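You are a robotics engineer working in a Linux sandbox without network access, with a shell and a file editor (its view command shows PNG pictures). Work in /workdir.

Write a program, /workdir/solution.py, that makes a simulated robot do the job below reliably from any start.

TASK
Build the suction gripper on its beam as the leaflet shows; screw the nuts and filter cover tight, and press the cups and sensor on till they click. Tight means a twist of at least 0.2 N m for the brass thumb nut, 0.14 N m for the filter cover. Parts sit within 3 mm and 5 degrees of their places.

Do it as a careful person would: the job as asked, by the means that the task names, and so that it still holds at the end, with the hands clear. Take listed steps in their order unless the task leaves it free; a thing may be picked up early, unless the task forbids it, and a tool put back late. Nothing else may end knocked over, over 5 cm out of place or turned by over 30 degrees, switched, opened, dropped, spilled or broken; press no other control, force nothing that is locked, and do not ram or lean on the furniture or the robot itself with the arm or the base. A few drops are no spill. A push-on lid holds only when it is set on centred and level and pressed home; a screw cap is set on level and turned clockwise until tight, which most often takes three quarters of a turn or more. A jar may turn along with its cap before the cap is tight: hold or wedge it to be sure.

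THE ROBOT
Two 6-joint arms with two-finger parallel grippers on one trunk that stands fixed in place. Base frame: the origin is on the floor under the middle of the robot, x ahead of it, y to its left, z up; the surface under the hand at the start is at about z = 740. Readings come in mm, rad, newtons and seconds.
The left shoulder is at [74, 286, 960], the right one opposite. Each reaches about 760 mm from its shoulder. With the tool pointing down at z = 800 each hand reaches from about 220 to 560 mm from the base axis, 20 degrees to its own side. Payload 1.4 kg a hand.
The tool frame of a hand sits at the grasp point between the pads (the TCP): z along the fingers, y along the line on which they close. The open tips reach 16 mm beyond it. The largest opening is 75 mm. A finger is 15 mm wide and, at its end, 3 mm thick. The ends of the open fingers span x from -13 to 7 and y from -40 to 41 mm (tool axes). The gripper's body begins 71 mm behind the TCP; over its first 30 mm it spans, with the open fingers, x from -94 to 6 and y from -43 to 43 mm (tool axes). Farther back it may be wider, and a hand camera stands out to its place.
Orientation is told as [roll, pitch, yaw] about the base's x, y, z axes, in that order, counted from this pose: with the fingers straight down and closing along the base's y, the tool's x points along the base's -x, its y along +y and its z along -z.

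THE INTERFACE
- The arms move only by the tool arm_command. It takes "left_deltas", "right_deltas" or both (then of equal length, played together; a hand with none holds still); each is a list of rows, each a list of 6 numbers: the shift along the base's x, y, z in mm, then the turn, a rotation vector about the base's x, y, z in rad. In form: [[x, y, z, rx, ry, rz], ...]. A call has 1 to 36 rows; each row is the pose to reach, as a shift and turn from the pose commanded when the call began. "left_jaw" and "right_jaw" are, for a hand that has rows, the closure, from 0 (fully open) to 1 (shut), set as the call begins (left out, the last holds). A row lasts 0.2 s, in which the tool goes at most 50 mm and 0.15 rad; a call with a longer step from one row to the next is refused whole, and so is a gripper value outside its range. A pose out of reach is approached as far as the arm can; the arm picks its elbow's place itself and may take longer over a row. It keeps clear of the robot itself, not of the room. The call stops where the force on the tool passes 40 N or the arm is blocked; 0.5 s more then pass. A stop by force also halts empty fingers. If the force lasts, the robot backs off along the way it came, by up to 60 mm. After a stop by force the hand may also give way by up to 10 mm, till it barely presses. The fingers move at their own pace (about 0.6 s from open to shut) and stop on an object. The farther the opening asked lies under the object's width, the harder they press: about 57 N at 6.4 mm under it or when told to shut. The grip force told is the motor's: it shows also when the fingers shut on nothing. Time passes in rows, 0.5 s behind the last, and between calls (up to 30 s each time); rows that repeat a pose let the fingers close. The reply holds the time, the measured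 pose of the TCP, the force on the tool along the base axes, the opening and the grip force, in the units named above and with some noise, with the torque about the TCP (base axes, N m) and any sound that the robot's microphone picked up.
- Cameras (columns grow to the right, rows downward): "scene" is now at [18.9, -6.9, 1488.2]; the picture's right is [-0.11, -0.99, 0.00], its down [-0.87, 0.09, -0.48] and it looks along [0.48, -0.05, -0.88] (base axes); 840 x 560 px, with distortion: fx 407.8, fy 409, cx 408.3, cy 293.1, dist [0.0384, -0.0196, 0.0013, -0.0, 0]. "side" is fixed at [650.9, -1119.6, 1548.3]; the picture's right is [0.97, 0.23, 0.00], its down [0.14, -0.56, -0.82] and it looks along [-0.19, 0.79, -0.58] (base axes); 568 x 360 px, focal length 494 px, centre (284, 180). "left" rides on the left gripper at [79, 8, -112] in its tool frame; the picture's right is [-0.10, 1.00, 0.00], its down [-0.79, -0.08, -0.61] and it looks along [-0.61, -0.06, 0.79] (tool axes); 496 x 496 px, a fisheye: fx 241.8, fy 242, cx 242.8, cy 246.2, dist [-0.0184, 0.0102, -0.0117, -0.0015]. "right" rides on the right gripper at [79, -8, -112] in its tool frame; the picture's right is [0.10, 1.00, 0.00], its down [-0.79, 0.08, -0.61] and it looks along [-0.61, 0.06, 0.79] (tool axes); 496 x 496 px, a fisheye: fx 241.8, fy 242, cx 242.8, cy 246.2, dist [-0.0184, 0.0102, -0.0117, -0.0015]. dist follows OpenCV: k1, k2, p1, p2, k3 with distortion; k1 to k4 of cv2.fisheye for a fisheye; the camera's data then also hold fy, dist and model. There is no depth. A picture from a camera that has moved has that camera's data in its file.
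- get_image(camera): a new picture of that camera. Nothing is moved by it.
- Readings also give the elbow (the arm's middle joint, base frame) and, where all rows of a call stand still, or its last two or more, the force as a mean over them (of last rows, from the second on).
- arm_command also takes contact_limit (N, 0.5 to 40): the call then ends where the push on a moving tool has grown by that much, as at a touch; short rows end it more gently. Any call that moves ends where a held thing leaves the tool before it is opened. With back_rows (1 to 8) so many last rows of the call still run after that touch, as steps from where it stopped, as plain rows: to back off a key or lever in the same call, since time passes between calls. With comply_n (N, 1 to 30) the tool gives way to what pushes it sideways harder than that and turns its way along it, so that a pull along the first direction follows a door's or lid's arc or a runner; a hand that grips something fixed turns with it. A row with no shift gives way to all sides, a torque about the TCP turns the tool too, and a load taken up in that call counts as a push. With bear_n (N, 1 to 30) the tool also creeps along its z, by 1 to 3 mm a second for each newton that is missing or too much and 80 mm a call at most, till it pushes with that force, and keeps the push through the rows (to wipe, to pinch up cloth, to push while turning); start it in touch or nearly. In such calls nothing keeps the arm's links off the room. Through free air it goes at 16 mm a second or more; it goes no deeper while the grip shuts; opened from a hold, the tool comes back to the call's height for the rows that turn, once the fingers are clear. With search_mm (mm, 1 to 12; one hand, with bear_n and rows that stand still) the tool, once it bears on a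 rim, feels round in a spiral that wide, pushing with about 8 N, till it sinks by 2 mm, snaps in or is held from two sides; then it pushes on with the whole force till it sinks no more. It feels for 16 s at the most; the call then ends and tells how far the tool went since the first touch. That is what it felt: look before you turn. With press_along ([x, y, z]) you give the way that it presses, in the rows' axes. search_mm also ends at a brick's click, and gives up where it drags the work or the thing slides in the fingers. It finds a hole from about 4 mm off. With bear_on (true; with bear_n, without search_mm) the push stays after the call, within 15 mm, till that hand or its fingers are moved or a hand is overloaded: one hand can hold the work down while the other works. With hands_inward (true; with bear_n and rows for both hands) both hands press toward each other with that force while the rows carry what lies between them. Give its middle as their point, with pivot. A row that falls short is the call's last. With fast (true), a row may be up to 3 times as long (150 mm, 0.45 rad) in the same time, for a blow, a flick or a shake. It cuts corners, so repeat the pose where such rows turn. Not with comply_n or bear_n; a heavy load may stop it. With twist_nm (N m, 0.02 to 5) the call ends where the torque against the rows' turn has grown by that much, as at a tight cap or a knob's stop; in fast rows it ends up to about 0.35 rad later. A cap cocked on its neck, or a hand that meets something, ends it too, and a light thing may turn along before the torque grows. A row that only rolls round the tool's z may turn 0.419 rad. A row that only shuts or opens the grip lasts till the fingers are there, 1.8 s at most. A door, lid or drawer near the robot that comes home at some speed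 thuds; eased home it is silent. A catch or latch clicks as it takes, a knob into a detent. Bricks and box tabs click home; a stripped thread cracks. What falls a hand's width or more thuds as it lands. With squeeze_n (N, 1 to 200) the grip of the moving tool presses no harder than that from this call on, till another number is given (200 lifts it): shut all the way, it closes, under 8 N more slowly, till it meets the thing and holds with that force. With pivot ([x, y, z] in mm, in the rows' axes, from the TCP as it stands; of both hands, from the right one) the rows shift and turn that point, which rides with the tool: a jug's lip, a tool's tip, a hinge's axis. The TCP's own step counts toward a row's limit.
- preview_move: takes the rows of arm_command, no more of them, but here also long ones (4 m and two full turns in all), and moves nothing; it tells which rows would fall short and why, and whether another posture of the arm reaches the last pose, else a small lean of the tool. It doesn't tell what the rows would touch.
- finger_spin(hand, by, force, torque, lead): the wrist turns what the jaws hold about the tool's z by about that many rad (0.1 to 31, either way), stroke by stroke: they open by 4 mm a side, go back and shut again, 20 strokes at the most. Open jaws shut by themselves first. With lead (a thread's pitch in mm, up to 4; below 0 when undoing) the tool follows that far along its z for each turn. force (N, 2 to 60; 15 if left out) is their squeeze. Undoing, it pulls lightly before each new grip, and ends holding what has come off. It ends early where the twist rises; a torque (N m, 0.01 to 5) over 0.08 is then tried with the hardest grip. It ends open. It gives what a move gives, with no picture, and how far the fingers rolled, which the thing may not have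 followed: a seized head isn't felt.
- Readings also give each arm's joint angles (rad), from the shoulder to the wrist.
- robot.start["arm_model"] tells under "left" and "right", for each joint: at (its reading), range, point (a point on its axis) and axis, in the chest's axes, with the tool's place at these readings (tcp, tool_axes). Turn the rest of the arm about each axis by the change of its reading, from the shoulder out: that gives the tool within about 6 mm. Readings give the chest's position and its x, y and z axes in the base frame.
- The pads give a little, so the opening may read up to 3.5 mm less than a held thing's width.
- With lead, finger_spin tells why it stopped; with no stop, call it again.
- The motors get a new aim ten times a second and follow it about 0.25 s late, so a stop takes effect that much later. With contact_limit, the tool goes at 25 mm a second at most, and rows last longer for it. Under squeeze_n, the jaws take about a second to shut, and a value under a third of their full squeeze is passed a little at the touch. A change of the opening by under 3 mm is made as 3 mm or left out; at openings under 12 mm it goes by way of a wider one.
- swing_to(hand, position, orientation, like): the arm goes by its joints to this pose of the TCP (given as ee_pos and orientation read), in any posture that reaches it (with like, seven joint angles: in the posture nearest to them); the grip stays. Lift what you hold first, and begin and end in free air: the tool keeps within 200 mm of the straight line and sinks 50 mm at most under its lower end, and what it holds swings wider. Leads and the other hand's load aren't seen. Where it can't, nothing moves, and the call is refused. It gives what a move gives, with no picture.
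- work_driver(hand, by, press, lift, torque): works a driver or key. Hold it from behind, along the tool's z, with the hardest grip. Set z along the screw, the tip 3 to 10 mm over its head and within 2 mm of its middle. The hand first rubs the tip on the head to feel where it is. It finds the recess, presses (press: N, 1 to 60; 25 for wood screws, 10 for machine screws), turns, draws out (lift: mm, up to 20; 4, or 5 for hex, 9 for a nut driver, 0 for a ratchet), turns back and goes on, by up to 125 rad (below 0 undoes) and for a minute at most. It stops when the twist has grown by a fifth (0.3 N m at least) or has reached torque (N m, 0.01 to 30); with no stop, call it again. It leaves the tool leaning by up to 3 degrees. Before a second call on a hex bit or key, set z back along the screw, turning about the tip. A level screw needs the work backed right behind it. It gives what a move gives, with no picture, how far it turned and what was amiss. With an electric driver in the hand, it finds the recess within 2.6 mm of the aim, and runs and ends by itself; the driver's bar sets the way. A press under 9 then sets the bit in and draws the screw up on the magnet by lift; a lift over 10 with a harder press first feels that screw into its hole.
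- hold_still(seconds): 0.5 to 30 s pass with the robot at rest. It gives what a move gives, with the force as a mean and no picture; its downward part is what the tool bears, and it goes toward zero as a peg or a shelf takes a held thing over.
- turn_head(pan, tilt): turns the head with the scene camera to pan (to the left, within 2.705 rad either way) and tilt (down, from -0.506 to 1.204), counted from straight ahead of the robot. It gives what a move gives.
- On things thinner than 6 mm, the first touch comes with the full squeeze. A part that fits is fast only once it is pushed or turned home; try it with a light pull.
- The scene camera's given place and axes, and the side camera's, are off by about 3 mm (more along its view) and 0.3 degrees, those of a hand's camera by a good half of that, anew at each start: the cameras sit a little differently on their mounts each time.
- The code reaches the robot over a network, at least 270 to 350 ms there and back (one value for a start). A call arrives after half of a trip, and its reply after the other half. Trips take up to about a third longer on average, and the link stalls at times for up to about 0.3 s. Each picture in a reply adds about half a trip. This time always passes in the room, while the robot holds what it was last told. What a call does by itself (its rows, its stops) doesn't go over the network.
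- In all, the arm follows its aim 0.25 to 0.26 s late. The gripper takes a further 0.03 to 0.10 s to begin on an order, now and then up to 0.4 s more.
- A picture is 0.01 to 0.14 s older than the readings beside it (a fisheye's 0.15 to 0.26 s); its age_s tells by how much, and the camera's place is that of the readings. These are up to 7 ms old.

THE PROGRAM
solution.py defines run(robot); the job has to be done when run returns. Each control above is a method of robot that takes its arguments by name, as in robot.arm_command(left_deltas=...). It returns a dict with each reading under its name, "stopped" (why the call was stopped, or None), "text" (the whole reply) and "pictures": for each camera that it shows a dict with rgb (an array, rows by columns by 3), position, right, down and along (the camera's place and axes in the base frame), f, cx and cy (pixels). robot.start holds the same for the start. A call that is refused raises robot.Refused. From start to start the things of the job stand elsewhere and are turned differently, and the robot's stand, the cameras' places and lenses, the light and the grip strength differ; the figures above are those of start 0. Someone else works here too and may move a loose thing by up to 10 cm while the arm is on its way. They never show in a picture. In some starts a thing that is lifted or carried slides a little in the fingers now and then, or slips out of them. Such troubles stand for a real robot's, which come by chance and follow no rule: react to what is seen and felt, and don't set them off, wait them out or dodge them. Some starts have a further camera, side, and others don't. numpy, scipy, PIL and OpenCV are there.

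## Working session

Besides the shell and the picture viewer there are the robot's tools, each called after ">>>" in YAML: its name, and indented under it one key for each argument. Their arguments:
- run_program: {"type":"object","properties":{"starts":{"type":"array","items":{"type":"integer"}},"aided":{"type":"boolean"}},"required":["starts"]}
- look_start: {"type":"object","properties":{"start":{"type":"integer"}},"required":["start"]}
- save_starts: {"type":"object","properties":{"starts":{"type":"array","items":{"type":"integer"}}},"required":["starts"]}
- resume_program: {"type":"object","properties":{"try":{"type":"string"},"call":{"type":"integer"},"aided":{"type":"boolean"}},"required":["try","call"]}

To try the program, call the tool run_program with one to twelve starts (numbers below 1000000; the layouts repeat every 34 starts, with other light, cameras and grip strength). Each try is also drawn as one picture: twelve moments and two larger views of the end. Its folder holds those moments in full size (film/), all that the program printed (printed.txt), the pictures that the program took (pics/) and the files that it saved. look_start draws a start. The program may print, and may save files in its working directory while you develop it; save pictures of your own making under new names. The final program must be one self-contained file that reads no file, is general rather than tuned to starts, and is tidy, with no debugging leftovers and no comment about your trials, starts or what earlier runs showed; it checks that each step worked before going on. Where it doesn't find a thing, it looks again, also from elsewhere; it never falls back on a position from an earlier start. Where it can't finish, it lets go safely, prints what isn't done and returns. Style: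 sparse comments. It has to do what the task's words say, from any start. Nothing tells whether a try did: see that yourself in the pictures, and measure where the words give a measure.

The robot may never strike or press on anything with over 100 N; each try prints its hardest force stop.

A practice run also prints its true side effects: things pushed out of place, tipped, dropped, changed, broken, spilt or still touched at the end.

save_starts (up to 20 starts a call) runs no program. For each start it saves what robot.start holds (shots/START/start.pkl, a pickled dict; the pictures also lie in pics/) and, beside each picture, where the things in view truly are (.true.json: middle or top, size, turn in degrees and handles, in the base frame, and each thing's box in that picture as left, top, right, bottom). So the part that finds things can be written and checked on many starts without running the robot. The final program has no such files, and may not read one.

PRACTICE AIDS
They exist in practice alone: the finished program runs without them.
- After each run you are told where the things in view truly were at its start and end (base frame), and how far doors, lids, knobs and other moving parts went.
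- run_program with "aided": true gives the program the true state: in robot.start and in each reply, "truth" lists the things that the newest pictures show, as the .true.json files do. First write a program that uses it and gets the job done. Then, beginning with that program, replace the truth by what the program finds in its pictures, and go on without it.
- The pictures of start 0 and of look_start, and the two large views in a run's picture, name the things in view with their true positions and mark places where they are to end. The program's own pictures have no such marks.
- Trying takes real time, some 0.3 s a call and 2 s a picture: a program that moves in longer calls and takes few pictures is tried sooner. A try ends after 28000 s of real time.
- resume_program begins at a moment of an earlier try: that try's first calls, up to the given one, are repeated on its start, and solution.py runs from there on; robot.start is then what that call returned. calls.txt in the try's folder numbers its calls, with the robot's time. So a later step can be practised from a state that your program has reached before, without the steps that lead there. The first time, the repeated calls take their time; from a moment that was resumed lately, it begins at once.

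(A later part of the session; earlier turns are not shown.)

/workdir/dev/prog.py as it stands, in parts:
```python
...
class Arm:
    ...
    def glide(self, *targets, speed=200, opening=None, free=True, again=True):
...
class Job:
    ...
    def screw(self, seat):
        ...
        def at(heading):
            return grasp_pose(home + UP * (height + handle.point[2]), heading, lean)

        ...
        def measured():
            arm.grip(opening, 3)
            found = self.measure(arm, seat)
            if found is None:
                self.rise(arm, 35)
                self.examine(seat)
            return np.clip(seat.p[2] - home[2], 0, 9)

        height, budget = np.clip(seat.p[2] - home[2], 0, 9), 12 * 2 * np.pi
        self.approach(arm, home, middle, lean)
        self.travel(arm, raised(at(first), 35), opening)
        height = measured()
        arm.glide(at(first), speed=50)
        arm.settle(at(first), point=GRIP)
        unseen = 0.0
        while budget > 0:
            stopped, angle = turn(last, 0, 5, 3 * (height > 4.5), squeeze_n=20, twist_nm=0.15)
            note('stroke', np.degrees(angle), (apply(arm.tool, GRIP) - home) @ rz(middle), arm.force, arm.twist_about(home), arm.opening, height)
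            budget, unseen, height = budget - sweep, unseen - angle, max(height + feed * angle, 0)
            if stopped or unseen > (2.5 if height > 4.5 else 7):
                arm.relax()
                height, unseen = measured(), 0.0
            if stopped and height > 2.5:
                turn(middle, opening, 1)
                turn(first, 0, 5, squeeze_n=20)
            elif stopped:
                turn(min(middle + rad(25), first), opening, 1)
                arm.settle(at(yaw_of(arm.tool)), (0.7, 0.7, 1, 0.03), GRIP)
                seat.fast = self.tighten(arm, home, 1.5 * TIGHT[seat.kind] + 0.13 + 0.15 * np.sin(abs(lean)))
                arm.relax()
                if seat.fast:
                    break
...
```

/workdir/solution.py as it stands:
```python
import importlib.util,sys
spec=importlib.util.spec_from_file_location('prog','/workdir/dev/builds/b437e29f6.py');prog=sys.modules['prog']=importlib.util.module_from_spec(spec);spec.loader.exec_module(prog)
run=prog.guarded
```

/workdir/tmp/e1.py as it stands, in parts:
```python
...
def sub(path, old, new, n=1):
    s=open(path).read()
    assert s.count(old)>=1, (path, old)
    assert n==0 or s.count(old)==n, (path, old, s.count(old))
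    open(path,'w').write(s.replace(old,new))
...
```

```bash
cd /workdir; cat dev/hook.py; cat dev/lint.py; cat tmp/e1.py
```

```text
# ======== development hook
import pickle,sys,time,traceback
np.set_printoptions(precision=2,suppress=True,linewidth=200)
LOG=open('log.txt','a',buffering=1) if os.path.basename(os.getcwd())[:3].isdigit() else sys.stdout
class Tap:
    def __init__(s,robot,n=0):
        s.r=robot;s.start=robot.start;s.Refused=robot.Refused;s.n=n;s.t=0;s.truth=robot.start.get('truth');s.f=open('calls.pkl','wb')
        pickle.dump(('start',{},dict(robot.start)),s.f)
    def __getattr__(s,name):
        if name.startswith('__'): raise AttributeError(name)
        def call(**kw):
            r=getattr(s.r,name)(**kw);s.n+=1;s.t=r.get('t',s.t);s.truth=r.get('truth',s.truth)
            pickle.dump((name,kw,dict(r)),s.f);s.f.flush()
            extra=[f'{k}={v}' for k,v in r.items() if v is not None and not k.startswith(('left_','right_','chest','head')) and 'joints allow' not in k and k not in('t','text','pictures','truth','stops so far')]
            if extra and name!='get_image': note('   !',*extra)
            return r
        return call
    def __reduce__(s): return (int,())
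TAP=[None]
def note(*a):
    t=TAP[0];print(f'{t.n:4d} {t.t:6.1f}' if t else '',*[np.round(x,2) if isinstance(x,(float,np.ndarray)) else x for x in a],file=LOG)
def overlay(view,bodies,others=(),k=2):
    im=cv2.resize((255*np.clip(view.image[:,:,::-1]/255.,0,1)**.9).astype(np.uint8),None,fx=k,fy=k,interpolation=cv2.INTER_CUBIC)
    for b in bodies:
        P,G,g,w=view.outline([b],[o for o in list(bodies)+list(others) if o is not b])
        if not len(P): continue
        uv,n=view.lens.across(inv(view.C),P,G);d,q=match(view.image,uv,n,g,2.5)
        for u,a,c in zip(uv,d,q): cv2.circle(im,tuple(np.round(k*(u+.5)-.5).astype(int)),1 if k>2 else 0,(0,255,0) if c>0 and abs(a)<.7 else (0,255,255) if c>0 else (0,0,255),-1)
    return im[::-1,::-1].copy() if view.lens.fisheye else im
def snap(tag,view,bodies=(),others=()):
    os.makedirs('v',exist_ok=True);im=view.image;view.image=np.clip(im,0,400).astype(np.float16)
    pickle.dump((view,[b.T for b in bodies],[b.shape for b in bodies],[Body(b.shape,b.T) for b in others]),open(f'v/{TAP[0].n:04d}_{tag.replace(" ","_")}.pkl','wb'));view.image=im
def deg(x): return np.r_[x[:3],np.degrees(x[3:])]
def guarded(robot):
    import traceback
    try: run(robot)
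    except Exception as e:
        traceback.print_exc(file=LOG);print('EXC',repr(e)[:200])
NAMES={'blue cross arm':'cross arm','white filter element':'filter','brass thumb nut':'nut','red suction cup':'cup'}
RESUME=None
def tap(robot):
    TAP[0]=Tap(robot);return TAP[0]
def restored(job):
    if not RESUME: return job
    j,n=pickle.load(open('/workdir/runs/'+RESUME,'rb'));j.robot=job.robot;job.robot.n=n;j.begin=lambda:None
    for a in j.arms: a.robot=job.robot
    for p in j.world.loose+j.world.seats: p.shape=SHAPES[p.kind]
    upgrade_job(j)
    return j
def checkpoint(job,shaken):
    if shaken: return
    job.__dict__.pop('begin',None);os.makedirs('ck',exist_ok=True)
    pickle.dump((job,TAP[0].n),open(f'ck/{TAP[0].n}.pkl','wb'));note('checkpoint','cpu',round(time.process_time()))
def true_of(b):
    T=[t for t in TAP[0].truth or [] if norm(np.array(t['centre'][:2])-b.centre[:2])<15 and NAMES.get(t['name'])==b.kind]
    return [(t['centre'],t['tilt'],t['yaw'],t['foot_top_z']) for t in T]
def describe(m):
    if not isinstance(m,Move): return f'{type(m).__name__.upper()} {m.cost:.1f} {m.part.kind} at {m.part.centre.round()} tilt {np.degrees(tilt_of(m.part.T)):.0f} {m.arm.name} axis {m.start[:3,2]} y {m.start[:3,1]} tip {apply(m.start,PINCH).round()} stroke {m.stroke.round()}'
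    return ('RAKE %s %s '%(m.raked.kind,m.raked.centre[:2].round()) if m.raked else '')+f"{m.cost:5.1f} {m.part.kind:9s} at {m.part.centre[:2].round()} tilt {np.degrees(tilt_of(m.part.T)):.0f} {m.hold.arm.name} h{m.hold.handle.point,m.hold.handle.axis,m.hold.handle.lift}{' PINCH %.0f'%np.degrees(m.hold.handle.roll) if m.hold.handle.reach!=GRIP else ''} o{m.hold.opening:.0f} pick({np.degrees(wrap(m.heading)):.0f},{np.degrees(m.lean):.0f}) -> {'SEAT '+str(m.seat.p[:2].round()) if m.seat else m.spot.round()} ({np.degrees(wrap(m.end_heading)):.0f},{np.degrees(m.end_lean):.0f})"
def upgrade_job(j):
    j.__dict__.setdefault('attempt',None);j.world.__dict__.setdefault('blobs',[]);j.world.__dict__.setdefault('vacated',[]);j.world.__dict__.setdefault('shoved',[])
    for a in j.arms: a.__dict__.setdefault('failures',[])
    for p in j.world.loose+j.world.seats: p.__dict__.setdefault('inspected',False);p.__dict__.setdefault('clicked',False);p.__dict__.setdefault('score',1.0)
def my_start():
    b=os.path.basename(os.getcwd());return int(b.split('start')[1].split('_')[0]) if 'start' in b else int(os.environ.get('START',0))
import ast,sys,builtins,re,dis,types
f=sys.argv[1];src=open(f).read();code=compile(src,f,'exec');tree=ast.parse(src)
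defined=set(dir(builtins))|{i.argval for i in dis.get_instructions(code) if i.opname in('STORE_NAME','STORE_GLOBAL')}
used=set();attrs=set();stored=set()
def walk(c):
    for i in dis.get_instructions(c):
        if i.opname=='LOAD_GLOBAL':
            used.add(i.argval)
            if i.argval not in defined: print('undefined',i.argval,c.co_name)
        if i.opname=='LOAD_NAME': used.add(i.argval)
    for k in c.co_consts:
        if isinstance(k,types.CodeType): walk(k)
walk(code)
for n in ast.walk(tree):
    if isinstance(n,ast.Attribute): (stored if isinstance(n.ctx,ast.Store) else attrs).add(n.attr)
meths={n.name for c in tree.body if isinstance(c,ast.ClassDef) for n in c.body if isinstance(n,ast.FunctionDef)}
print('unused globals',sorted(defined-set(dir(builtins))-used))
print('unused methods',sorted(m for m in meths-attrs if not m.startswith('__')))
print('stored, never read',sorted(stored-attrs))
own=set()
for n in ast.walk(tree):
    if isinstance(n,ast.Attribute) and isinstance(n.ctx,ast.Load) and ast.unparse(n.value) in('self','arm','self.world','world','part','seat','view','self.held','job'): own.add(n.attr)
print('unknown attrs',sorted(own-meths-stored))
print('long lines',sum(len(l)>132 for l in src.splitlines()),'lines',len(src.splitlines()))
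import re
def sub(path, old, new, n=1):
    s=open(path).read()
    assert s.count(old)>=1, (path, old)
    assert n==0 or s.count(old)==n, (path, old, s.count(old))
    open(path,'w').write(s.replace(old,new))
def between(path, a, b, new):
    s=open(path).read();i=s.index(a);j=s.index(b,i)
    open(path,'w').write(s[:i]+new+s[j:])
A,W,P,J,M,V,G=('/workdir/src/'+f for f in('30_arm.py','40_world.py','50_plan.py','60_job.py','20_models.py','10_vision.py','00_geom.py'))
```

```bash
cd /workdir/tmp; cat > ed90.py <<'EOF'
from e1 import *
sub(J,"""        height = measured()
        arm.glide(at(first), speed=50)""","""        height = seen = measured()
        arm.glide(at(first), speed=50)""")
sub(J,"""                height, unseen = measured(), 0.0
""","""                height, unseen = measured(), 0.0
                stopped, seen = stopped or seen - 0.4 < height < 1.5, height      # the fingers may slip on a part that is home
""")
EOF
python3 ed90.py; cd ..; python3 build.py; python3 build.py final; python3 dev/lint.py solution.py; awk 'length>130 {print FILENAME": "FNR": "length}' solution.py; for d in runs/054_start*; do echo $d $(tail -1 $d/calls.txt | cut -c1-60) $(wc -l < $d/calls.txt) $(ls $d/pics | wc -l); done; cat dev/x/*.py | grep -n "time.time" | head
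```

```text
unused globals ['run']
unused methods []
stored, never read []
unknown attrs ['MARGINS', 'OFFSETS', 'STEP']
long lines 1 lines 2920
solution.py: 1881: 133
solution.py: 1882: 132
runs/054_start102 1323 3044.8 s arm_command 1323 540
runs/054_start104 1506 3880.6 s arm_command 1506 764
runs/054_start105 1373 2967.5 s arm_command 1373 554
runs/054_start107 1397 3269.5 s arm_command 1397 574
runs/054_start108 1328 3017.4 s arm_command 1328 570
runs/054_start117 1428 3299.4 s arm_command 1428 590
runs/054_start119 1529 3799.1 s arm_command 1529 768
runs/054_start121 1581 3383.8 s arm_command 1581 616
runs/054_start124 1230 2743.0 s arm_command 1230 536
runs/054_start126 1588 3369.8 s arm_command 1588 664
runs/054_start132 1460 3269.0 s arm_command 1460 594
runs/054_start134 1724 3734.2 s arm_command 1724 652
2:T0=time.time();_ck=checkpoint;_build=Job.build
6:    if time.time()-T0>9*60 or (not far and not shaken and not any(map(job.world.missing,NEEDED))): note('END',[p.centre for p in far]);raise Trouble('end')
22:    while time.time()-T0<9*60:
43:T0=time.time();_ck=checkpoint
47:    if time.time()-T0>7*60 or (not far and not shaken and not any(map(job.world.missing,NEEDED))): note('END',[p.centre for p in far]);raise Trouble('end')
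49:T0=time.time();_ck=checkpoint
52:    if time.time()-T0>88*60: note('END by time');raise Trouble('time')
53:T0=time.time();_ck=checkpoint;_begin=Job.begin
57:    if time.time()-T0>26*60: note('END by time');raise Trouble('time')
102:T0=time.time();_ck=checkpoint;_begin=Job.begin
```

```bash
cd /workdir; cat src/00_geom.py src/20_models.py
```

```text
"""Assembles the suction gripper: cross arms, thumb nuts, cups, filter, cover and sensor.

Lengths are in mm, angles in rad, poses are 4x4 matrices in the base frame.
"""
import os

os.environ.setdefault("OMP_NUM_THREADS", "1")
os.environ.setdefault("OPENBLAS_NUM_THREADS", "1")

import copy
import functools
import itertools
from collections import namedtuple

import cv2
import numpy as np
from scipy.ndimage import gaussian_filter, maximum_filter1d
from scipy.optimize import linear_sum_assignment
from scipy.spatial.transform import Rotation

TABLE, TABLE_SEEN = 740.0, 741.0    # where things rest, and where the surface is seen
PLATFORM = 168, 865                 # front edge and top of the platform that carries the arms
UP = np.array([0.0, 0.0, 1.0])
norm = np.linalg.norm
rad = np.radians


class Trouble(Exception):
    """A step did not work and may be tried again."""


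class Moved(Trouble):
    """A thing is not where it was thought to be."""


# ---------------------------------------------------------------- geometry

def unit(v):
    v = np.asarray(v, float)
    return v / (norm(v, axis=-1, keepdims=True) + 1e-12)


def wrap(angle, period=2 * np.pi):
    return (angle + period / 2) % period - period / 2


def rx(a):
    c, s = np.cos(a), np.sin(a)
    return np.array([[1, 0, 0], [0, c, -s], [0, s, c]])


def ry(a):
    c, s = np.cos(a), np.sin(a)
    return np.array([[c, 0, s], [0, 1, 0], [-s, 0, c]])


def rz(a):
    c, s = np.cos(a), np.sin(a)
    return np.array([[c, -s, 0], [s, c, 0], [0, 0, 1]])


def expm(w):
    return cv2.Rodrigues(np.asarray(w, float))[0]


def logm(R):
    return Rotation.from_matrix(R).as_rotvec()


def pose(R=None, p=(0, 0, 0)):
    T = np.eye(4)
    T[:3, 3] = p
    if R is not None:
        T[:3, :3] = R
    return T


def inv(T):
    return pose(T[:3, :3].T, -T[:3, :3].T @ T[:3, 3])


def apply(T, X):
    return np.asarray(X, float) @ T[:3, :3].T + T[:3, 3]


def shifted(T, d):
    T = T.copy()
    T[..., :3, 3] += d
    return T


def raised(T, dz):
    return shifted(T, UP * dz)


def twist(x, centre):
    """Shift by x[:3] and turn by x[3:] about the centre."""
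    R = expm(x[3:6])
    return pose(R, centre + x[:3] - R @ centre)


def turned(T, angle, centre):
    return twist(np.r_[0, 0, 0, 0, 0, angle], centre) @ T


def gap(A, B):
    """The shift and turn that take pose A to pose B."""
    return np.r_[B[:3, 3] - A[:3, 3], logm(B[:3, :3] @ A[:3, :3].T)]


def yaw_of(T):
    return np.arctan2(-T[0, 1], T[1, 1])


def tilt_of(T):
    return np.arccos(np.clip(T[2, 2], -1, 1))


# ---------------------------------------------------------------- kinematics

SIDE = {"left": -1.0, "right": 1.0}
DOWN = np.diag([-1.0, 1.0, -1.0])
UPPER, FORE, BEND = 264.0, np.hypot(245, 60), np.arctan2(60, 245)
WRIST = np.array([-44, 0, -166.3])  # tool axes
Q_MIN = np.array([-2.583, -1.536, BEND + 0.06, -1.536, 0.035, -2.059])
Q_MAX = np.array([3.019, 2.059, 3.054, 1.536, 3.107, 2.059])


def shoulder(hand):
    return np.array([60, -300 * SIDE[hand], 960.0])


def bearing(v):
    return np.arctan2(v[1], v[0])


def tool_pose(p, heading, lean, roll=0.0):
    """Fingers leaning forward from straight down toward the heading; they close level unless rolled."""
    return pose(rz(heading) @ ry(-lean) @ DOWN @ rz(roll), p)


def chain(hand, q):
    """Joint axes, a point on each, and the tool's pose."""
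    s = SIDE[hand]
    R1 = rz(s * q[0])
    R2 = R1 @ ry(q[1])
    R3 = R2 @ ry(q[2] - np.pi / 2)
    R4 = R3 @ ry(q[3] - np.pi / 2)
    R5 = R4 @ rx(-s * (q[4] - np.pi / 2))
    R6 = R5 @ rz(-s * q[5])
    points = np.cumsum([shoulder(hand), 20 * R1[:, 0], UPPER * R2[:, 2], R3 @ [245, 0, 60], -74 * R4[:, 2], 0 * UP], 0)
    axes = np.array([s * UP, R1[:, 1], R1[:, 1], R1[:, 1], -s * R4[:, 0], -s * R5[:, 2]])
    return axes, points, pose(R6 @ DOWN, points[5] - R6 @ DOWN @ WRIST)


def forward(hand, q):
    return chain(hand, q)[2]


def inverse(hand, T):
    """Joint angles for tool poses; the elbow is straight where a pose is too far."""
    s, R = SIDE[hand], T[..., :3, :3] @ DOWN
    x, y, z = np.moveaxis(T[..., :3, 3] + T[..., :3, :3] @ WRIST - shoulder(hand), -1, 0)
    swing = np.arctan2(y, x)
    cos, sin = np.cos(swing)[..., None], np.sin(swing)[..., None]
    ahead, aside = cos * R[..., 0, :] + sin * R[..., 1, :], cos * R[..., 1, :] - sin * R[..., 0, :]
    pitch = np.arctan2(ahead[..., 2], R[..., 2, 2])
    u, v = np.hypot(x, y) - 20 + 74 * np.sin(pitch), z + 74 * np.cos(pitch)
    d = np.hypot(u, v)
    q2 = np.arctan2(u, v) - np.arccos(np.clip((UPPER**2 + d * d - FORE**2) / (2 * UPPER * d), -1, 1))
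    q3 = np.pi + BEND - np.arccos(np.clip((UPPER**2 + FORE**2 - d * d) / (2 * UPPER * FORE), -1, 1))
    q5 = np.pi / 2 + s * np.arcsin(np.clip(aside[..., 2], -1, 1))
    return np.stack([s * swing, q2, q3, pitch - q2 - q3 + np.pi, q5, -s * np.arctan2(aside[..., 0], aside[..., 1])], -1)


def jacobian(hand, q, point=None):
    axes, points, T = chain(hand, q)
    return np.vstack([np.cross(axes, (T[:3, 3] if point is None else point) - points).T, axes.T])


def gravity(hand, q):
    """Rough torque of the arm's weight on each joint, N m."""
    axes, p, T = chain(hand, q)
    links = [(1, 1.4, (p[1] + p[2]) / 2), (2, 1.0, (p[2] + p[3]) / 2), (3, 0.45, (p[3] + p[4]) / 2),
             (5, 0.9, apply(T, [-35, 0, -100]))]
    torque = np.zeros(6)
    for last, mass, centre in links:
        lever = centre - p[:last + 1]
        torque[:last + 1] += 9.81e-3 * mass * (axes[:last + 1, 1] * lever[:, 0] - axes[:last + 1, 0] * lever[:, 1])
    return torque


# ---------------------------------------------------------------- the things

BEAM_TOP = 44.0
STUDS = (-138.7, -46.2, 46.2, 138.7)
STUD_TOP = 68.5
FILTER_Y, FILTER_SEAT, FILTER_PIN, COVER_SEAT = -198.2, 54.8, 69.2, 48.5
SENSOR_Y, SENSOR_PIN = 198.0, 53.5
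BAR_FOOT, BAR_TOP = 9.4, 21.4
NIPPLE_Y, NIPPLE_FOOT, NIPPLE_TOP = 56.15, 38.5, 46.7
PLATE_TOP, LEAFLET_SLOPE = 8.0, rad(60)


def lathe(paint, profile, xy=(0, 0)):
    return [Cone(paint, xy, z0, z1, r0, r1) for (z0, r0), (z1, r1) in zip(profile, profile[1:]) if z1 > z0]


def spot(paint, z, r, xy=(0, 0)):
    return Cone(paint, xy, z - 0.05, z + 0.05, r)


def beam_shape():
    solids = [Box("alu", (-15, 15), (-220, 220), (14.4, BEAM_TOP)), Box("jig", (-26, 26), (-236.2, 236.2), (0, 5.5))]
    for s in (-1, 1):
        solids.append(Box("jig", (-19.9, 19.9), (s * 220.5, s * 232.2), (5.5, 24)))
        solids += [Box("jig", (u * 15.5, u * 25.1), (s * 80.2, s * 104.5), (5.5, 28)) for u in (-1, 1)]
        solids.append(Cone("steel", (0, SENSOR_Y + 10 * s), BEAM_TOP, SENSOR_PIN, 2.5))
    solids += [Cone("steel", (0, y), BEAM_TOP, STUD_TOP, 3) for y in STUDS] + [Box("steel", (15, 28), (-16, 16), (23, 35))]
    solids += lathe("black", [(BEAM_TOP, 14.3), (COVER_SEAT, 14.3), (COVER_SEAT, 11.1), (FILTER_SEAT, 11.1)], (0, FILTER_Y))
    return Shape(solids + [Cone("brass", (0, FILTER_Y), FILTER_SEAT, FILTER_PIN, 3.25)])


def cross_arm_shape():
    solids = [Box("blue", (-10.9, 10.9), (-69.7, 69.7), (10.3, 21.7)), spot("black", 21.7, 3.1)]
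    for s in (-1, 1):
        xy = (0, s * NIPPLE_Y)
        solids += [Box("blue", (-10.8, 10.8), (s * 15.7, s * 20.6), (0, 10.3)), Cone("steel", xy, 21.7, 24.8, 6.9),
                   Cone("steel", xy, 24.8, NIPPLE_FOOT, 5.3), Cone("brass", xy, NIPPLE_FOOT, NIPPLE_TOP, 2.85)]
    return Shape(solids)


def plate_shape(width, length, xs, ys):
    slab = Box("plate", (-width / 2, width / 2), (-length / 2, length / 2), (0, PLATE_TOP))
    return Shape([slab] + [Cone("steel", xy, PLATE_TOP, 17, 2.2) for xy in itertools.product(xs, ys)])


BEAM = beam_shape()
PIN = Shape(lathe("brass", [(0, 2.85), (6.6, 2.85), (8.2, 1.3)]))
PLATES = [plate_shape(86, 180, (-23, 23), (-69, -23, 23, 69)), plate_shape(95, 95, (-28, 28), (-28, 28)),
          plate_shape(56, 110, [0], (-31, 31))]
LEAFLET = Shape([Box("paper", (0, 300), (-211, 211), (-2, 0))])
BELLOWS = lathe("red", [(0, 7.2), (8.2, 7.2), (12.65, 10.8), (16.4, 7.45), (23, 11.4)])
SHAPES = {
    "cross arm": cross_arm_shape(),
    "nut": Shape(lathe("brass", [(0, 6.5), (5.8, 6.5), (5.8, 12.6), (13.9, 12.6)])
                 + [spot("black", z, 3.1) for z in (0, 13.9)]),
    "cup": Shape(BELLOWS + [spot("mouth", 0, 3.2)]),
    "filter": Shape(lathe("white", [(0, 8.0), (22, 8.0)]) + [spot("jig", z, 3.85) for z in (0, 22)]),
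    "cover": Shape(lathe("cover", [(0, 15.75), (12.75, 15.75), (12.75, 14.8), (33.4, 14.8), (35.45, 12.85)])),
    "sensor": Shape([Box("yellow", (-9, 9), (-16.9, 16.9), (0, 29.8))]
                    + [spot("lens", 30.0, 4.6, (0, y)) for y in (-7.3, 7.3)]
                    + [spot("bore", 0.0, 2.6, (0, y)) for y in (-10, 10)]),
}
IN_HAND = {**SHAPES, "cup": Shape(BELLOWS + [spot("mouth", 23, 10.6)])}    # the fingers shade a cup's mouth
NEEDED = {"cross arm": 4, "nut": 4, "cup": 8, "filter": 1, "cover": 1, "sensor": 1}
ROUND = ("nut", "cup", "filter", "cover")


class Part(Body):
    def __init__(self, kind, T):
        super().__init__(SHAPES[kind], T)
        self.kind, self.doubt, self.score, self.inspected = kind, 1.2, 1.0, False

    @property
    def flipped(self):
        return Part(self.kind, self.T @ twist(np.r_[0, 0, 0, np.pi, 0, 0], self.shape.centre))

    @property
    def upright(self):
        return tilt_of(self.T) < 0.2


def seam(view, sensor):
    """How plainly a view shows the seam of the sensor's case near its foot; below 0 where it is near the other end."""
    eye, heights = apply(inv(sensor.T), view.eye), np.arange(6.9, 23, 0.5)
    across = np.linspace(-0.8, 0.8, 24)
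    face = ([9 * np.sign(eye[0])], 16.9 * across) if abs(eye[0]) > 0.7 * abs(eye[1]) else (9 * across, [16.9 * np.sign(eye[1])])
    X = apply(sensor.T, corners(*face, heights)).reshape(len(across), -1, 3)
    X = X[view.shows(X).all(1)]
    if len(X) < 8:
        return 0.0
    shade = np.log(sample(view.image, view.project(X))[..., :2].sum(-1) + 1).mean(0)
    dips = (shade[:-8] + shade[8:]) / 2 - shade[4:-4]
    return dips[:8].max() - dips[-8:].max()


class Seat(Part):
    """The place of a part on the beam or on a cross arm; once filled, that part."""

    def __init__(self, kind, parent, p, R=None):
        self.parent, self.local = parent, pose(R, p)
        self.filled, self.clicked, self.fast, self.tries = False, False, False, 0
        super().__init__(kind, self.home)

    @property
    def home(self):
        return self.parent.T @ self.local


def seats_on(beam):
    foot = BEAM_TOP - BAR_FOOT
    bars = [Seat("cross arm", beam, (0, y, foot), rz(np.pi / 2)) for y in STUDS]
    return (bars + [Seat("nut", beam, (0, y, foot + BAR_TOP)) for y in STUDS]
            + [Seat("cup", bar, (0, y, NIPPLE_FOOT)) for y in (-NIPPLE_Y, NIPPLE_Y) for bar in bars]
            + [Seat("filter", beam, (0, FILTER_Y, FILTER_SEAT)), Seat("cover", beam, (0, FILTER_Y, COVER_SEAT)),
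               Seat("sensor", beam, (0, SENSOR_Y, BEAM_TOP))])
```

```bash
cd /workdir; cat src/30_arm.py
```

```text
# ---------------------------------------------------------------- an arm

FLEX = np.array([0, 1.2, -2.0, 10.0, 0, 0]) * 1e-3          # rad per N m, between reading and link
BACKLASH = np.array([3.3, 1.7, 0.3, 1.4, 3.3, 2.5]) * 1e-3
INWARD = rad(70)                                            # the trunk stops the first joint soon after
STIFFNESS = np.array([80.0, 80.0, 80.0, 10.0, 10.0, 10.0])  # N m per rad
# What is learnt of an arm: joint offsets, their local drift, its base's shift against the beam, its camera's turn.
ERROR_SPREAD = np.r_[rad([1.7, 1.0, 1.0, 2.8, 1.6, 3.6]), np.array([1.5, 2, 2, 3, 2.5, 2.5]) * 1e-3, 9, 7, 1.5, [0.003] * 3]
LEAD_SPREAD = np.array([2.1, 2.8, 3.5, 5.6, 5.0, 4.2]) * 1e-3
PULSE_GAIN = np.array([0.6, 0.7, 0.6, 0.45, 0.45, 0.5])
PULSE_NOISE = np.array([1.5, 3.0, 4.0, 2.0, 1.5, 2.0]) * 1e-3
PRESSES = ((19, 0.1), (23, 0.1), (25, 0.25), (28, 0), (28, 0.35), (32, 0.15))    # N, and the share that goes outward
PARK = np.array([270.0, 330, 980])                          # of the left hand

# Outline of the open right gripper as its camera sees it: segments in tool axes.
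GRIPPER_OUTLINE = np.array([
    [11.4, 56.2, -57.3, 10.1, 42.6, -20.8], [9.7, 41.3, -15.8, 7.9, 38.7, 8.7], [-4.4, 36.5, 13.6, -43.9, 36.3, -43.2],
    [4.7, 37.4, 14.7, -1.1, 37.5, 15.3], [-21.2, 51.8, -69.5, 15.2, 52.4, -69.0], [9.7, -44.0, -20.6, 12.0, -55.9, -55.2],
    [7.6, -39.5, 8.6, 9.3, -42.7, -15.9], [-35.1, -36.9, -32.9, -1.3, -35.8, 9.4], [11.9, -56.1, -58.0, 12.9, -55.4, -73.3],
    [2.2, 18.7, -72.2, 1.2, -0.8, -71.8], [9.3, -6.3, -66.0, 9.3, -24.2, -66.0], [-4.6, -2.0, -67.4, -4.6, -1.7, -60.4],
]).reshape(-1, 2, 3)

# A finger from its inner face outward: (z, x from, x to, thickness).
FINGER = np.array([(16, -3, 7, 2), (8, -8, 8, 3), (-20, -28, 10, 6.5), (-48, -47, 11.5, 15), (-58, -75, 12, 19),
                   (-72, -94, 13, 19)], float)


def gripper_hulls(opening):
    """Convex pieces of the gripper, in tool axes."""
    hulls = [corners((13, -94), (-46, 46), (-65, -100)), corners((-10, -75), (-32, 32), (-100, -200))]
    for s in (-1, 1):
        rings = [corners((x0, x1), s * (opening / 2 + np.array([0, thick])), [z]) for z, x0, x1, thick in FINGER]
        hulls += [np.vstack(pair) for pair in zip(rings, rings[1:])]
    return hulls


def nominal_mount(side):
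    along = unit([-0.6117, 0.0594 * side, 0.7888])
    right = np.array([0.0976 * side, 0.9952, 0])
    right = unit(right - along * (along @ right))
    return pose(np.c_[right, np.cross(along, right), along], [78.5, -7.8 * side, -112.3])


def blend(A, B, t, turn=None):
    """Pose between A and B; a tool that closes level keeps doing so."""
    turn = wrap(yaw_of(B) - yaw_of(A)) if turn is None else turn
    rest = logm((rz(turn) @ A[:3, :3]).T @ B[:3, :3])
    return pose(rz(turn * t) @ A[:3, :3] @ expm(rest * t), A[:3, 3] * (1 - t) + B[:3, 3] * t)


class Arm:
    """Moves one arm by its true pose, working against the friction of each joint."""

    def __init__(self, robot, name):
        self.robot, self.name = robot, name
        self.errors, self.doubt = np.zeros(18), np.diag(ERROR_SPREAD**2)
        self.play, self.seat = np.zeros(6), nominal_mount(SIDE[name])
        self.band_trim, self.sag_trim, self.pulse_trim = np.zeros(6), np.zeros(6), np.zeros((2, 6))
        self.travel, self.snaps, self.slip, self.barred, self.failures = np.zeros(6), 0, None, [], []
        self.q = self.joints(robot.start)
        self.take(robot.start)
        self.lead_doubt = np.diag(np.r_[np.zeros(6), LEAD_SPREAD, LEAD_SPREAD]**2)
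        self.reset_aim(0.5)

    def reset_aim(self, spread, strain=0.0):
        """Takes the measured pose for the commanded one, with so many mm of doubt."""
        self.aim = forward(self.name, self.q + strain)
        self.lead_doubt[:6], self.lead_doubt[:, :6] = 0, 0
        self.lead_doubt[:6, :6] = np.diag(spread * np.repeat([1, 0.004], 3))**2

    def joints(self, reply):
        return np.delete(reply[self.name + "_joint angles"], 2)

    def take(self, reply):
        q = self.joints(reply)
        self.play = np.clip(self.play + (q - self.q) / BACKLASH, -1, 1)
        self.travel += abs(q - self.q)
        self.q, self.reply = q, reply
        self.snaps += any(sound in str(reply.get("heard")) for sound in ("snap", "click"))
        self.opening = reply[self.name + "_opening"]
        self.force = np.array(reply.get(self.name + "_mean force", reply[self.name + "_contact_force"]))
        self.load = jacobian(self.name, q).T @ np.r_[1e-3 * self.force, reply[self.name + "_torque"]]

    @property
    def holding(self):
        return self.opening > 4 and self.reply[self.name + "_grip_force"] > 0.35

    @property
    def offset(self):
        return self.errors[:6] + self.errors[6:12]

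    @property
    def base(self):
        return self.errors[12:15]

    @property
    def mount(self):
        return self.seat @ pose(expm(self.errors[15:]))

    @property
    def link_angles(self):
        return self.q + self.offset + FLEX * gravity(self.name, self.q) - BACKLASH * self.play

    @property
    def tool(self):
        return shifted(forward(self.name, self.link_angles), self.base)

    def jacobian(self, point):
        return jacobian(self.name, self.link_angles, point - self.base)

    def reading_for(self, T):
        q = inverse(self.name, shifted(T, -self.base))
        return q - self.offset - FLEX * gravity(self.name, q)

    def slack(self, T):
        """How far the nearest joint is from its limit at these poses, or the hand from the parked one."""
        q = inverse(self.name, shifted(T, -self.base))
        limits = np.minimum(q - self.offset - Q_MIN, Q_MAX - q + self.offset).min(-1)
        limits = np.minimum(limits, norm(T[..., :2, 3] - PARK[:2] * [1, SIDE[self.name]], axis=-1) / 200 - 0.8)
        for barred in self.barred:
            limits = np.minimum(limits, norm(q - self.offset - barred, axis=-1))
        return np.minimum(limits, np.minimum(q[..., 2] - Q_MIN[2], 2.5 * (INWARD - q[..., 0])))

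    def friction(self, q):
        """Half width of each joint's dead band, and the command offset at its middle."""
        load = gravity(self.name, q)
        band = np.array([6.5, 10, 5, 22, 18, 14]) + np.array([0, 2.3, 2.7, 8, 8, 8]) * abs(load)
        return band * 1e-3, self.sag_trim - np.array([0, 0.5, 0.8, 4, 4, 4]) * load * 1e-3

    def send(self, commands, opening=None, resumes=2, **options):
        """Plays joint commands, one a row. A stop for a slip in the fingers is noted, and the move goes on."""
        poses = []
        for q in commands:
            T, before = forward(self.name, np.clip(q, Q_MIN + 0.005, Q_MAX - 0.005)), poses[-1] if poses else self.aim
            step = gap(before, T)
            n = int(max(norm(step[:3]) / 49, norm(step[3:]) / 0.145) / (3 if options.get("fast") else 1)) + 1
            poses += [twist(step * (k + 1) / n, before[:3, 3]) @ before for k in range(n)]
        if opening is not None:
            options[self.name + "_jaw"] = float(np.clip(1 - opening / 75, 0, 1))
        for i in range(0, len(poses), 36):
            rows = [gap(self.aim, T).tolist() for T in poses[i:i + 36]]
            reply = self.robot.arm_command(**{self.name + "_deltas": rows}, **options)
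            self.take(reply)
            if reply["stopped"]:
                self.reset_aim(4.0)
                if "left the tool" in reply["stopped"] and resumes:
                    self.slip = self.tool[:3, 3]
                    nearest = norm(np.array(commands) - self.q, axis=1).argmin()
                    return self.send(commands[nearest:], None, resumes - 1, **options)
                break
            if any("out of reach" in key for key in reply):
                self.barred = self.barred[-3:] + [self.q]
                self.reset_aim(6.0, -self.load / STIFFNESS)
                raise Trouble(f"the {self.name} arm fell short")
            self.aim = poses[i:i + 36][-1]
        return reply

    def rest_command(self):
        return self.q + self.friction(self.q)[1]

    def commands_for(self, poses):
        """Commands that lead each joint by its friction, the readings they should give and the ways they end in."""
        commands, way, last = [], np.zeros(6), self.q - BACKLASH * self.play
        for T in poses:
            q = self.reading_for(T)
            way = np.clip(way + (q - last) / 0.002, -1, 1)
            band, sag = self.friction(q)
            commands.append(q + sag + way * (band + self.band_trim + BACKLASH))
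            last = q
        return commands, last + way * BACKLASH, way

    def route(self, targets, speed):
        """Poses a row apart through the targets, easing in and out."""
        poses = [self.tool] + list(targets)
        steps = [gap(a, b) for a, b in zip(poses, poses[1:])]
        knots = np.cumsum([0] + [max(norm(s[:3]), 330 * norm(s[3:]), 1e-3) for s in steps])
        n = int(knots[-1] / (0.2 * speed) * 1.3) + 2
        t = np.arange(1, n + 1) / n
        places = np.interp((t - 0.3 * np.sin(2 * np.pi * t) / (2 * np.pi)) * knots[-1], knots, np.arange(len(knots)))
        spans = np.minimum(places.astype(int), len(steps) - 1)
        return [blend(poses[k], poses[k + 1], u - k) for k, u in zip(spans, places)]

    def glide(self, *targets, speed=200, opening=None, free=True, again=True):
        before = self.q
        commands, goal, way = self.commands_for(self.route(targets, speed))
        stretched = goal[2] < 0.62     # a nearly straight elbow follows late
        rest = [goal + self.friction(goal)[1]] * (1 + stretched)
        reply = self.send(commands + commands[-1:] * (2 + 3 * stretched) + rest, opening)
        if reply["stopped"] or (free and self.force[2] > 9):
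            raise Trouble(f"the {self.name} hand met something")
        moved = way * (abs(goal - before) > 0.02) * (abs(way) > 0.9)
        if free and norm(self.force) < 6.5 and not self.learn(goal, moved) and again:
            self.glide(targets[-1], speed=60, again=False)

    def learn(self, goal, way):
        """Kalman update of the commanded pose and the friction from where the joints came to rest. False if far off."""
        turn = np.eye(6)
        turn[3:, 3:] = R = self.aim[:3, :3]
        H = np.c_[np.linalg.solve(jacobian(self.name, self.q), turn), -np.diag(way), -np.eye(6)]
        P = self.lead_doubt + np.diag(np.r_[np.zeros(6), LEAD_SPREAD, LEAD_SPREAD] * 0.15)**2
        miss, noise = self.q - goal, np.where(way == 0, 0.1, 0.7 * LEAD_SPREAD)
        near = (abs(miss) < self.friction(goal)[0] + 0.025 + 0.015 * np.eye(6)[5] + 0.1 * max(0.9 - goal[2], 0)).all()
        if not near:
            note('  aim lost', 1e3 * miss, way, self.force)
            P[:6, :6] += np.diag(np.repeat([20, 0.08], 3))**2
            noise = np.minimum(noise, self.friction(goal)[0])
        S = H @ P @ H.T + np.diag(noise)**2
        limit = 3 * np.sqrt(np.diag(S))
        K = P @ H.T @ np.linalg.inv(S)
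        x, self.lead_doubt = K @ np.clip(miss, -limit, limit), P - K @ H @ P
        self.aim = pose(R @ expm(x[3:6]), self.aim[:3, 3] + x[:3])
        self.band_trim, self.sag_trim = self.band_trim + x[6:12], self.sag_trim + x[12:]
        return near

    def nudge(self, step):
        """Moves joints by a few mrad with one short pulse of the command."""
        way, before = np.sign(step), self.q
        step = step + BACKLASH * (way - self.play) * abs(way)
        band, sag = self.friction(before)
        kick = way * (1.55 * band + np.where(way > 0, *self.pulse_trim)) + step / PULSE_GAIN
        rest = before + sag
        self.send([rest, rest + kick, rest], fast=True)
        learn = 0.6 * np.clip((step - self.q + before) * way, -0.006, 0.006) / PULSE_GAIN
        self.pulse_trim = np.clip(self.pulse_trim + learn * np.array([way > 0, way < 0]), -0.02, 0.03)
        self.sag_trim = self.sag_trim - 0.8 * np.clip(self.q - before, -0.006, 0.006) * (way == 0)

    def settle(self, target, tolerance=(1.0, 1.0, 1.0, 0.02), point=(0, 0, 0), tries=6, slant=(0, 0)):
        """Brings a point of the tool within the tolerance (ahead, aside, up, turn) of its target, on a slant through it."""
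        weight = np.diag(1 / np.r_[tolerance[:3], [tolerance[3]] * 3])
        weight[:2, 2] = -np.divide(slant, tolerance[:2])
        weight[:3, :3] = weight[:3, :3] @ rz(-yaw_of(target))
        here = pose(None, point)
        for attempt in range(tries + 1):
            error = weight @ gap(self.tool @ here, target @ here)
            if abs(error).max() < 1 or attempt == tries:
                return abs(error).max()
            J = weight @ self.jacobian(apply(self.tool, point))
            plans = []
            for use in map(np.array, itertools.product((0, 1), repeat=6)):
                step = np.linalg.solve((J * use).T @ (J * use) + np.eye(6) * 0.03**-2, (J * use).T @ error)
                noise = (PULSE_NOISE + 0.15 * abs(step)) * use
                plans.append((norm(error - J @ step)**2 + 0.4 * norm(J * noise)**2, step * use))
            cost, step = min(plans, key=lambda plan: plan[0])
            if cost > norm(error)**2 - 0.3:
                return abs(error).max()
            if abs(step).max() > 0.025:
                self.glide(target, speed=60)
            else:
                self.nudge(step)

    def grip(self, opening, rows=3, **options):
        self.send([self.rest_command()] * rows, opening, **options)

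    def cradle(self, width):
        """Shuts the fingers to a width on something soft; they stop by chance a little off it, and then try anew."""
        wide, asked = self.opening, width
        for n, less in enumerate((2, 0, 4, 1, 3, 0, 5, 2, 0, 3)):
            self.grip(asked, 6, squeeze_n=200)
            if width - 0.8 < self.opening < width + min(0.25 + 0.08 * n, 0.65):
                return
            asked = np.clip(asked + 0.5 * np.clip(width - self.opening, -0.6, 0.8), width - 0.6, width + 1.2) if n else width
            self.grip(wide - less, 4)
        self.grip(width, 6)

    def shut(self):
        """Shuts the fingers lightly, which takes its time."""
        for _ in range(6):
            self.grip(0, 6, squeeze_n=10)
            if self.opening < 1 or self.reply[self.name + "_grip_force"] > 4:
                return

    def relax(self):
        self.grip(None, 2)

    def bearing_down(self, commands, point, force, aside=0.0):
        """The commands with a push added at a point that rides with the tool: downward, and a share of it aside."""
        local, push = apply(inv(self.tool), point), 1e-3 * force * (aside - UP)
        return [q + push @ jacobian(self.name, q, apply(forward(self.name, q), local))[:3] / STIFFNESS for q in commands]

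    def dip_commands(self, point, depth):
        """Commands that lower a point by the shoulder alone, which keeps it from straying sideways."""
        band, sag = self.friction(self.q)
        way, drop = np.sign(depth), depth / -self.jacobian(point)[2, 1]
        lead = way * (band[1] + self.band_trim[1]) + BACKLASH[1] * (way - self.play[1])
        return [self.q + sag + np.eye(6)[1] * (lead + drop * k / 3) for k in (1, 2, 3, 3)]

    def slant(self, point):
        """How far a point goes ahead and aside for each mm that the shoulder lifts it."""
        way = self.jacobian(point)[:3, 1] @ rz(yaw_of(self.tool))
        return way[:2] / way[2]

    def twirl(self, target, point, depth, force, angles, draw):
        """Sets a point down and draws it back, turning to and fro about it under a light push, so that a hole finds its pin."""
        path = np.concatenate([np.linspace(a, b, int(abs(b - a) / 0.1) + 2)[1:] for a, b in zip((0, *angles), angles)])
        back = np.linspace(0, -draw, len(path))[:, None] * rz(yaw_of(target))[:, 0]
        commands = self.commands_for([shifted(turned(target, a, point), shift) for a, shift in zip(path, back)])[0]
        commands = self.bearing_down(commands, point, force)
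        self.send(self.dip_commands(point, depth) + commands + commands[-1:], fast=True)

    def push(self, targets, point, force):
        commands = self.commands_for(self.route(targets, 30))[0]
        commands = [self.bearing_down([q], point, force * (k + 1) / len(commands))[0] for k, q in enumerate(commands)]
        self.send(commands + commands[-1:] * 2)

    def snap_down(self, point, outward):
        """Presses down at a point ever harder, following it as it yields outward. Returns whether a snap was heard."""
        rest, before, local = self.rest_command(), self.snaps, apply(inv(self.tool), point)
        ahead = rz(yaw_of(self.tool))[:, 0]
        for force, share in PRESSES:
            # Each press rises and falls within one call, since a call must not end far from its aim.
            levels = force * np.array([0.25, 0.5, 0.75, 1, 1, 1, 1, 1, 0.65, 0.3, 0.1, 0.1])
            aside = 0.05 * ahead + share * outward
            reply = self.send([self.bearing_down([rest], point, level, aside)[0] for level in levels], resumes=0)
            if reply["stopped"]:
                self.send([rest] * 3, resumes=0)
            note('  force', force, share, (apply(self.tool, local) - point) @ rz(yaw_of(self.tool)), self.force @ rz(yaw_of(self.tool)))
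            if self.snaps > before or "its limit" in str(reply["stopped"]) or norm(apply(self.tool, local) - point) > 11:
                break
        self.unsettle(0.08)
        return self.snaps > before

    def stroke(self, start, centre, angle, opening, wait, force=0.0, **options):
        """Sets the fingers, waits so many rows for them and turns about the vertical through the centre."""
        n = int(abs(angle) / (0.17 if angle < 0 else 0.24)) + 2
        t = np.arange(1, n + 1) / n
        t = t - 0.2 * np.sin(2 * np.pi * t) / (2 * np.pi)
        commands, goal, _ = self.commands_for([turned(start, angle * u, centre) for u in t])
        commands = self.bearing_down(commands, centre, force)
        rows = [self.rest_command()] * wait + commands + commands[-1:] + [goal + self.friction(goal)[1]]
        return self.send(rows, opening, fast=True, **options)

    def twist_about(self, point):
        """The torque on the tool about the vertical through a point, N m."""
        return self.reply[self.name + "_torque"][2] + 1e-3 * np.cross(self.tool[:3, 3] - point, self.force)[2]

    def picture(self):
        keep = np.ones(18)
        keep[6:12] = np.exp(-self.travel.sum() / 1.5 - 0.15 * np.minimum(self.travel / 0.005, 1))
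        self.errors, self.travel = self.errors * keep, np.zeros(6)
        self.doubt = self.doubt * np.outer(keep, keep) + np.diag(ERROR_SPREAD**2 * (1 - keep**2))
        view = View(self.robot.get_image(camera=self.name)["pictures"][self.name], self.tool @ self.mount)
        for hull in gripper_hulls(self.opening):
            view.hide(apply(self.tool, hull))
        return view

    def sensitivity(self, view):
        """How the arm's errors move things in its picture, and the spread of that twist about the camera."""
        G = np.zeros((6, 18))
        G[:, :6] = G[:, 6:12] = -self.jacobian(view.eye)
        G[:3, 12:15], G[3:, 15:] = -np.eye(3), -view.C[:3, :3]
        return G, G @ self.doubt @ G.T + np.diag([0.3] * 3 + [0.0007] * 3)**2

    def doubt_at(self, view, point):
        """Covariance of where a point appears in a view, from the arm's errors."""
        A = np.c_[np.eye(3), np.cross(np.eye(3), point - view.eye).T]
        return A @ self.sensitivity(view)[1] @ A.T

    def unsettle(self, share):
        self.doubt = self.doubt + np.diag(share * ERROR_SPREAD)**2

    def correct(self, view, G, S, fit):
        self.errors = self.errors + self.doubt @ G.T @ np.linalg.solve(S, fit.x)
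        view.C = self.tool @ self.mount

    def calibrate(self, view, marks, others):
        """Kalman update of the arm's errors from the beam and what is fixed on it. Returns the fit's score."""
        G, S = self.sensitivity(view)
        fit, unsure = view.fit(marks, others, S, (6, 4, 3, 2, 2), view.eye, room=True), np.diag(S)[3:].max() > 0.012**2
        if unsure or (fit.score < 0.62 and fit.count > 150):
            more = np.diag(0.35 * ERROR_SPREAD)**2
            wide = S + G @ more @ G.T + unsure * np.diag([6] * 3 + [0.015] * 3)**2
            best = search_beam(view, marks, others, wide, fit, 20 if unsure else 5 * (fit.score < 0.45))
            note('  search', fit.score, int(fit.count), best.score, int(best.count), deg(best.x - fit.x))
            plain = best.count > 400 and best.score > fit.score + 0.1 and not unsure
            leap = abs(best.x[1] - fit.x[1]) > 15 and fit.score > 0.4      # the beam's holes repeat along it
            if best.score > (0.78 if leap else 0.5 if plain else max(fit.score + 0.07 * (not unsure), 0.58)):
                self.doubt = self.doubt + more
                self.correct(view, G, wide, best)
                G, S = self.sensitivity(view)
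                fit = view.fit(marks, others, S, (4, 3, 2, 2), view.eye, room=True)
        if fit.score < (0.65 if unsure else 0.45) or fit.count < (150 if unsure else 80):
            return 0.0
        self.correct(view, G, S, fit)
        W, PG = np.linalg.inv(S), self.doubt @ G.T
        self.doubt = self.doubt - PG @ (W - W @ np.linalg.solve(fit.info + W, W)) @ PG.T
        self.doubt = (self.doubt + self.doubt.T) / 2
        return fit.score

    def seat_camera(self, view):
        """Finds how the camera sits on its mount from the outline of the open fingers."""
        side, t = SIDE[self.name], np.linspace(0, 1, 10)[:, None]
        ends = GRIPPER_OUTLINE * [1, side, 1]
        P = (ends[:, :1] * (1 - t) + ends[:, 1:] * t).reshape(-1, 3)
        G = np.repeat(unit(ends[:, 1] - ends[:, 0]), 10, 0) * side
        sigma, x = np.array([2.0] * 3 + [0.003] * 3), np.zeros(6)

        def seat(x):
            return nominal_mount(side) @ pose(expm(x[3:]), x[:3])

        for reach in (10, 7, 4, 3, 2, 2):
            uv, n = view.lens.across(inv(seat(x)), P, G)
            offset, quality = match(view.image, uv, n, np.full((len(P), 3), 1 / 240), reach)
            J = np.stack([((view.lens.project(apply(inv(seat(x + e)), P)) - uv) * n).sum(1) / e.sum()
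                          for e in np.diag(sigma * 1e-3)], 1)
            dx = np.zeros(6)
            for _ in range(4):
                w = quality / (1 + ((offset - J @ dx) / max(0.3 * reach, 0.5))**2)**2
                dx = np.linalg.solve((J.T * w) @ J + np.diag(sigma**-2), (J.T * w) @ offset - x / sigma**2)
            x = x + dx
        return np.mean((quality > 0) & (abs(offset - J @ dx) < 0.7)), seat(x)


def search_beam(view, marks, others, spread, fit, tries):
    """Looks for a better fit of the beam: slid along its length, and from scattered starts."""
    def fitted(start, reaches):
        return view.fit(marks, others, spread, reaches, view.eye, start, room=True)

    def slid(fit):
        for _ in range(2):
            shift = view.displaced(fit.D).slide(marks, others, 36) if fit.score > 0.3 else 0 * UP
            if abs(shift[1]) > 1.5 or (norm(shift) > 4 and fit.score < 0.7):
                fit = max(fit, fitted(fit.x + [*shift, 0, 0, 0], (5, 4, 3, 2, 2)), key=worth)
        return fit

    def worth(fit):
        return fit.score * np.sqrt(fit.count)

    best = slid(fit)
    for start in view.scatter(marks, others, spread, view.eye, tries) if tries and best.score < 0.8 else ():
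        best = max(best, slid(fitted(start, (6, 5, 4, 3, 2, 2))), key=worth)
        if best.score > 0.8:
            break
    return best


def find_beam(view):
    """Searches a picture from a fixed camera for the beam. Returns the score and the body."""
    P, G, gauges, weight = view.outline([Body(BEAM, pose(None, (540, 0, TABLE)))], [])
    keep = np.random.default_rng(0).random(len(P)) < weight * 500 / max(weight.sum(), 1)
    P, G, gauges = P[keep] - (540, 0, TABLE), G[keep], gauges[keep]
    if len(P) < 50:
        return 0.0, None
    image, ys, guesses = cv2.GaussianBlur(view.image, (0, 0), 1.0), np.arange(-120, 121, 6), []
    for yaw, x in itertools.product(rad([-4, -2, 0, 2, 4]), range(380, 720, 3)):
        n = view.lens.across(inv(view.C) @ pose(rz(yaw), (x, 0, TABLE)), P, G)[1]
        uv = view.project(P @ rz(yaw).T + np.c_[0 * ys + x, ys, 0 * ys + TABLE][:, None])
        merit = np.clip(((sample(image, uv + 2 * n) - sample(image, uv - 2 * n)) * gauges).sum(2), -0.3, 0.7).mean(1)
        guesses.append((merit.max(), x, ys[merit.argmax()], yaw))
    found = []
    for _, x, y, yaw in sorted(guesses)[-4:]:
        beam = Body(BEAM, pose(rz(yaw), (x, y, TABLE)))
        fit = view.fit([beam], [], [10, 10, 3, 0.004, 0.004, 0.02], (4, 3, 2, 2, 2))
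        T = fit.D @ beam.T
        found.append((fit.score, Body(BEAM, pose(rz(yaw_of(T)), (T[0, 3], T[1, 3], TABLE)))))
    return max(found, key=lambda f: f[0])
```

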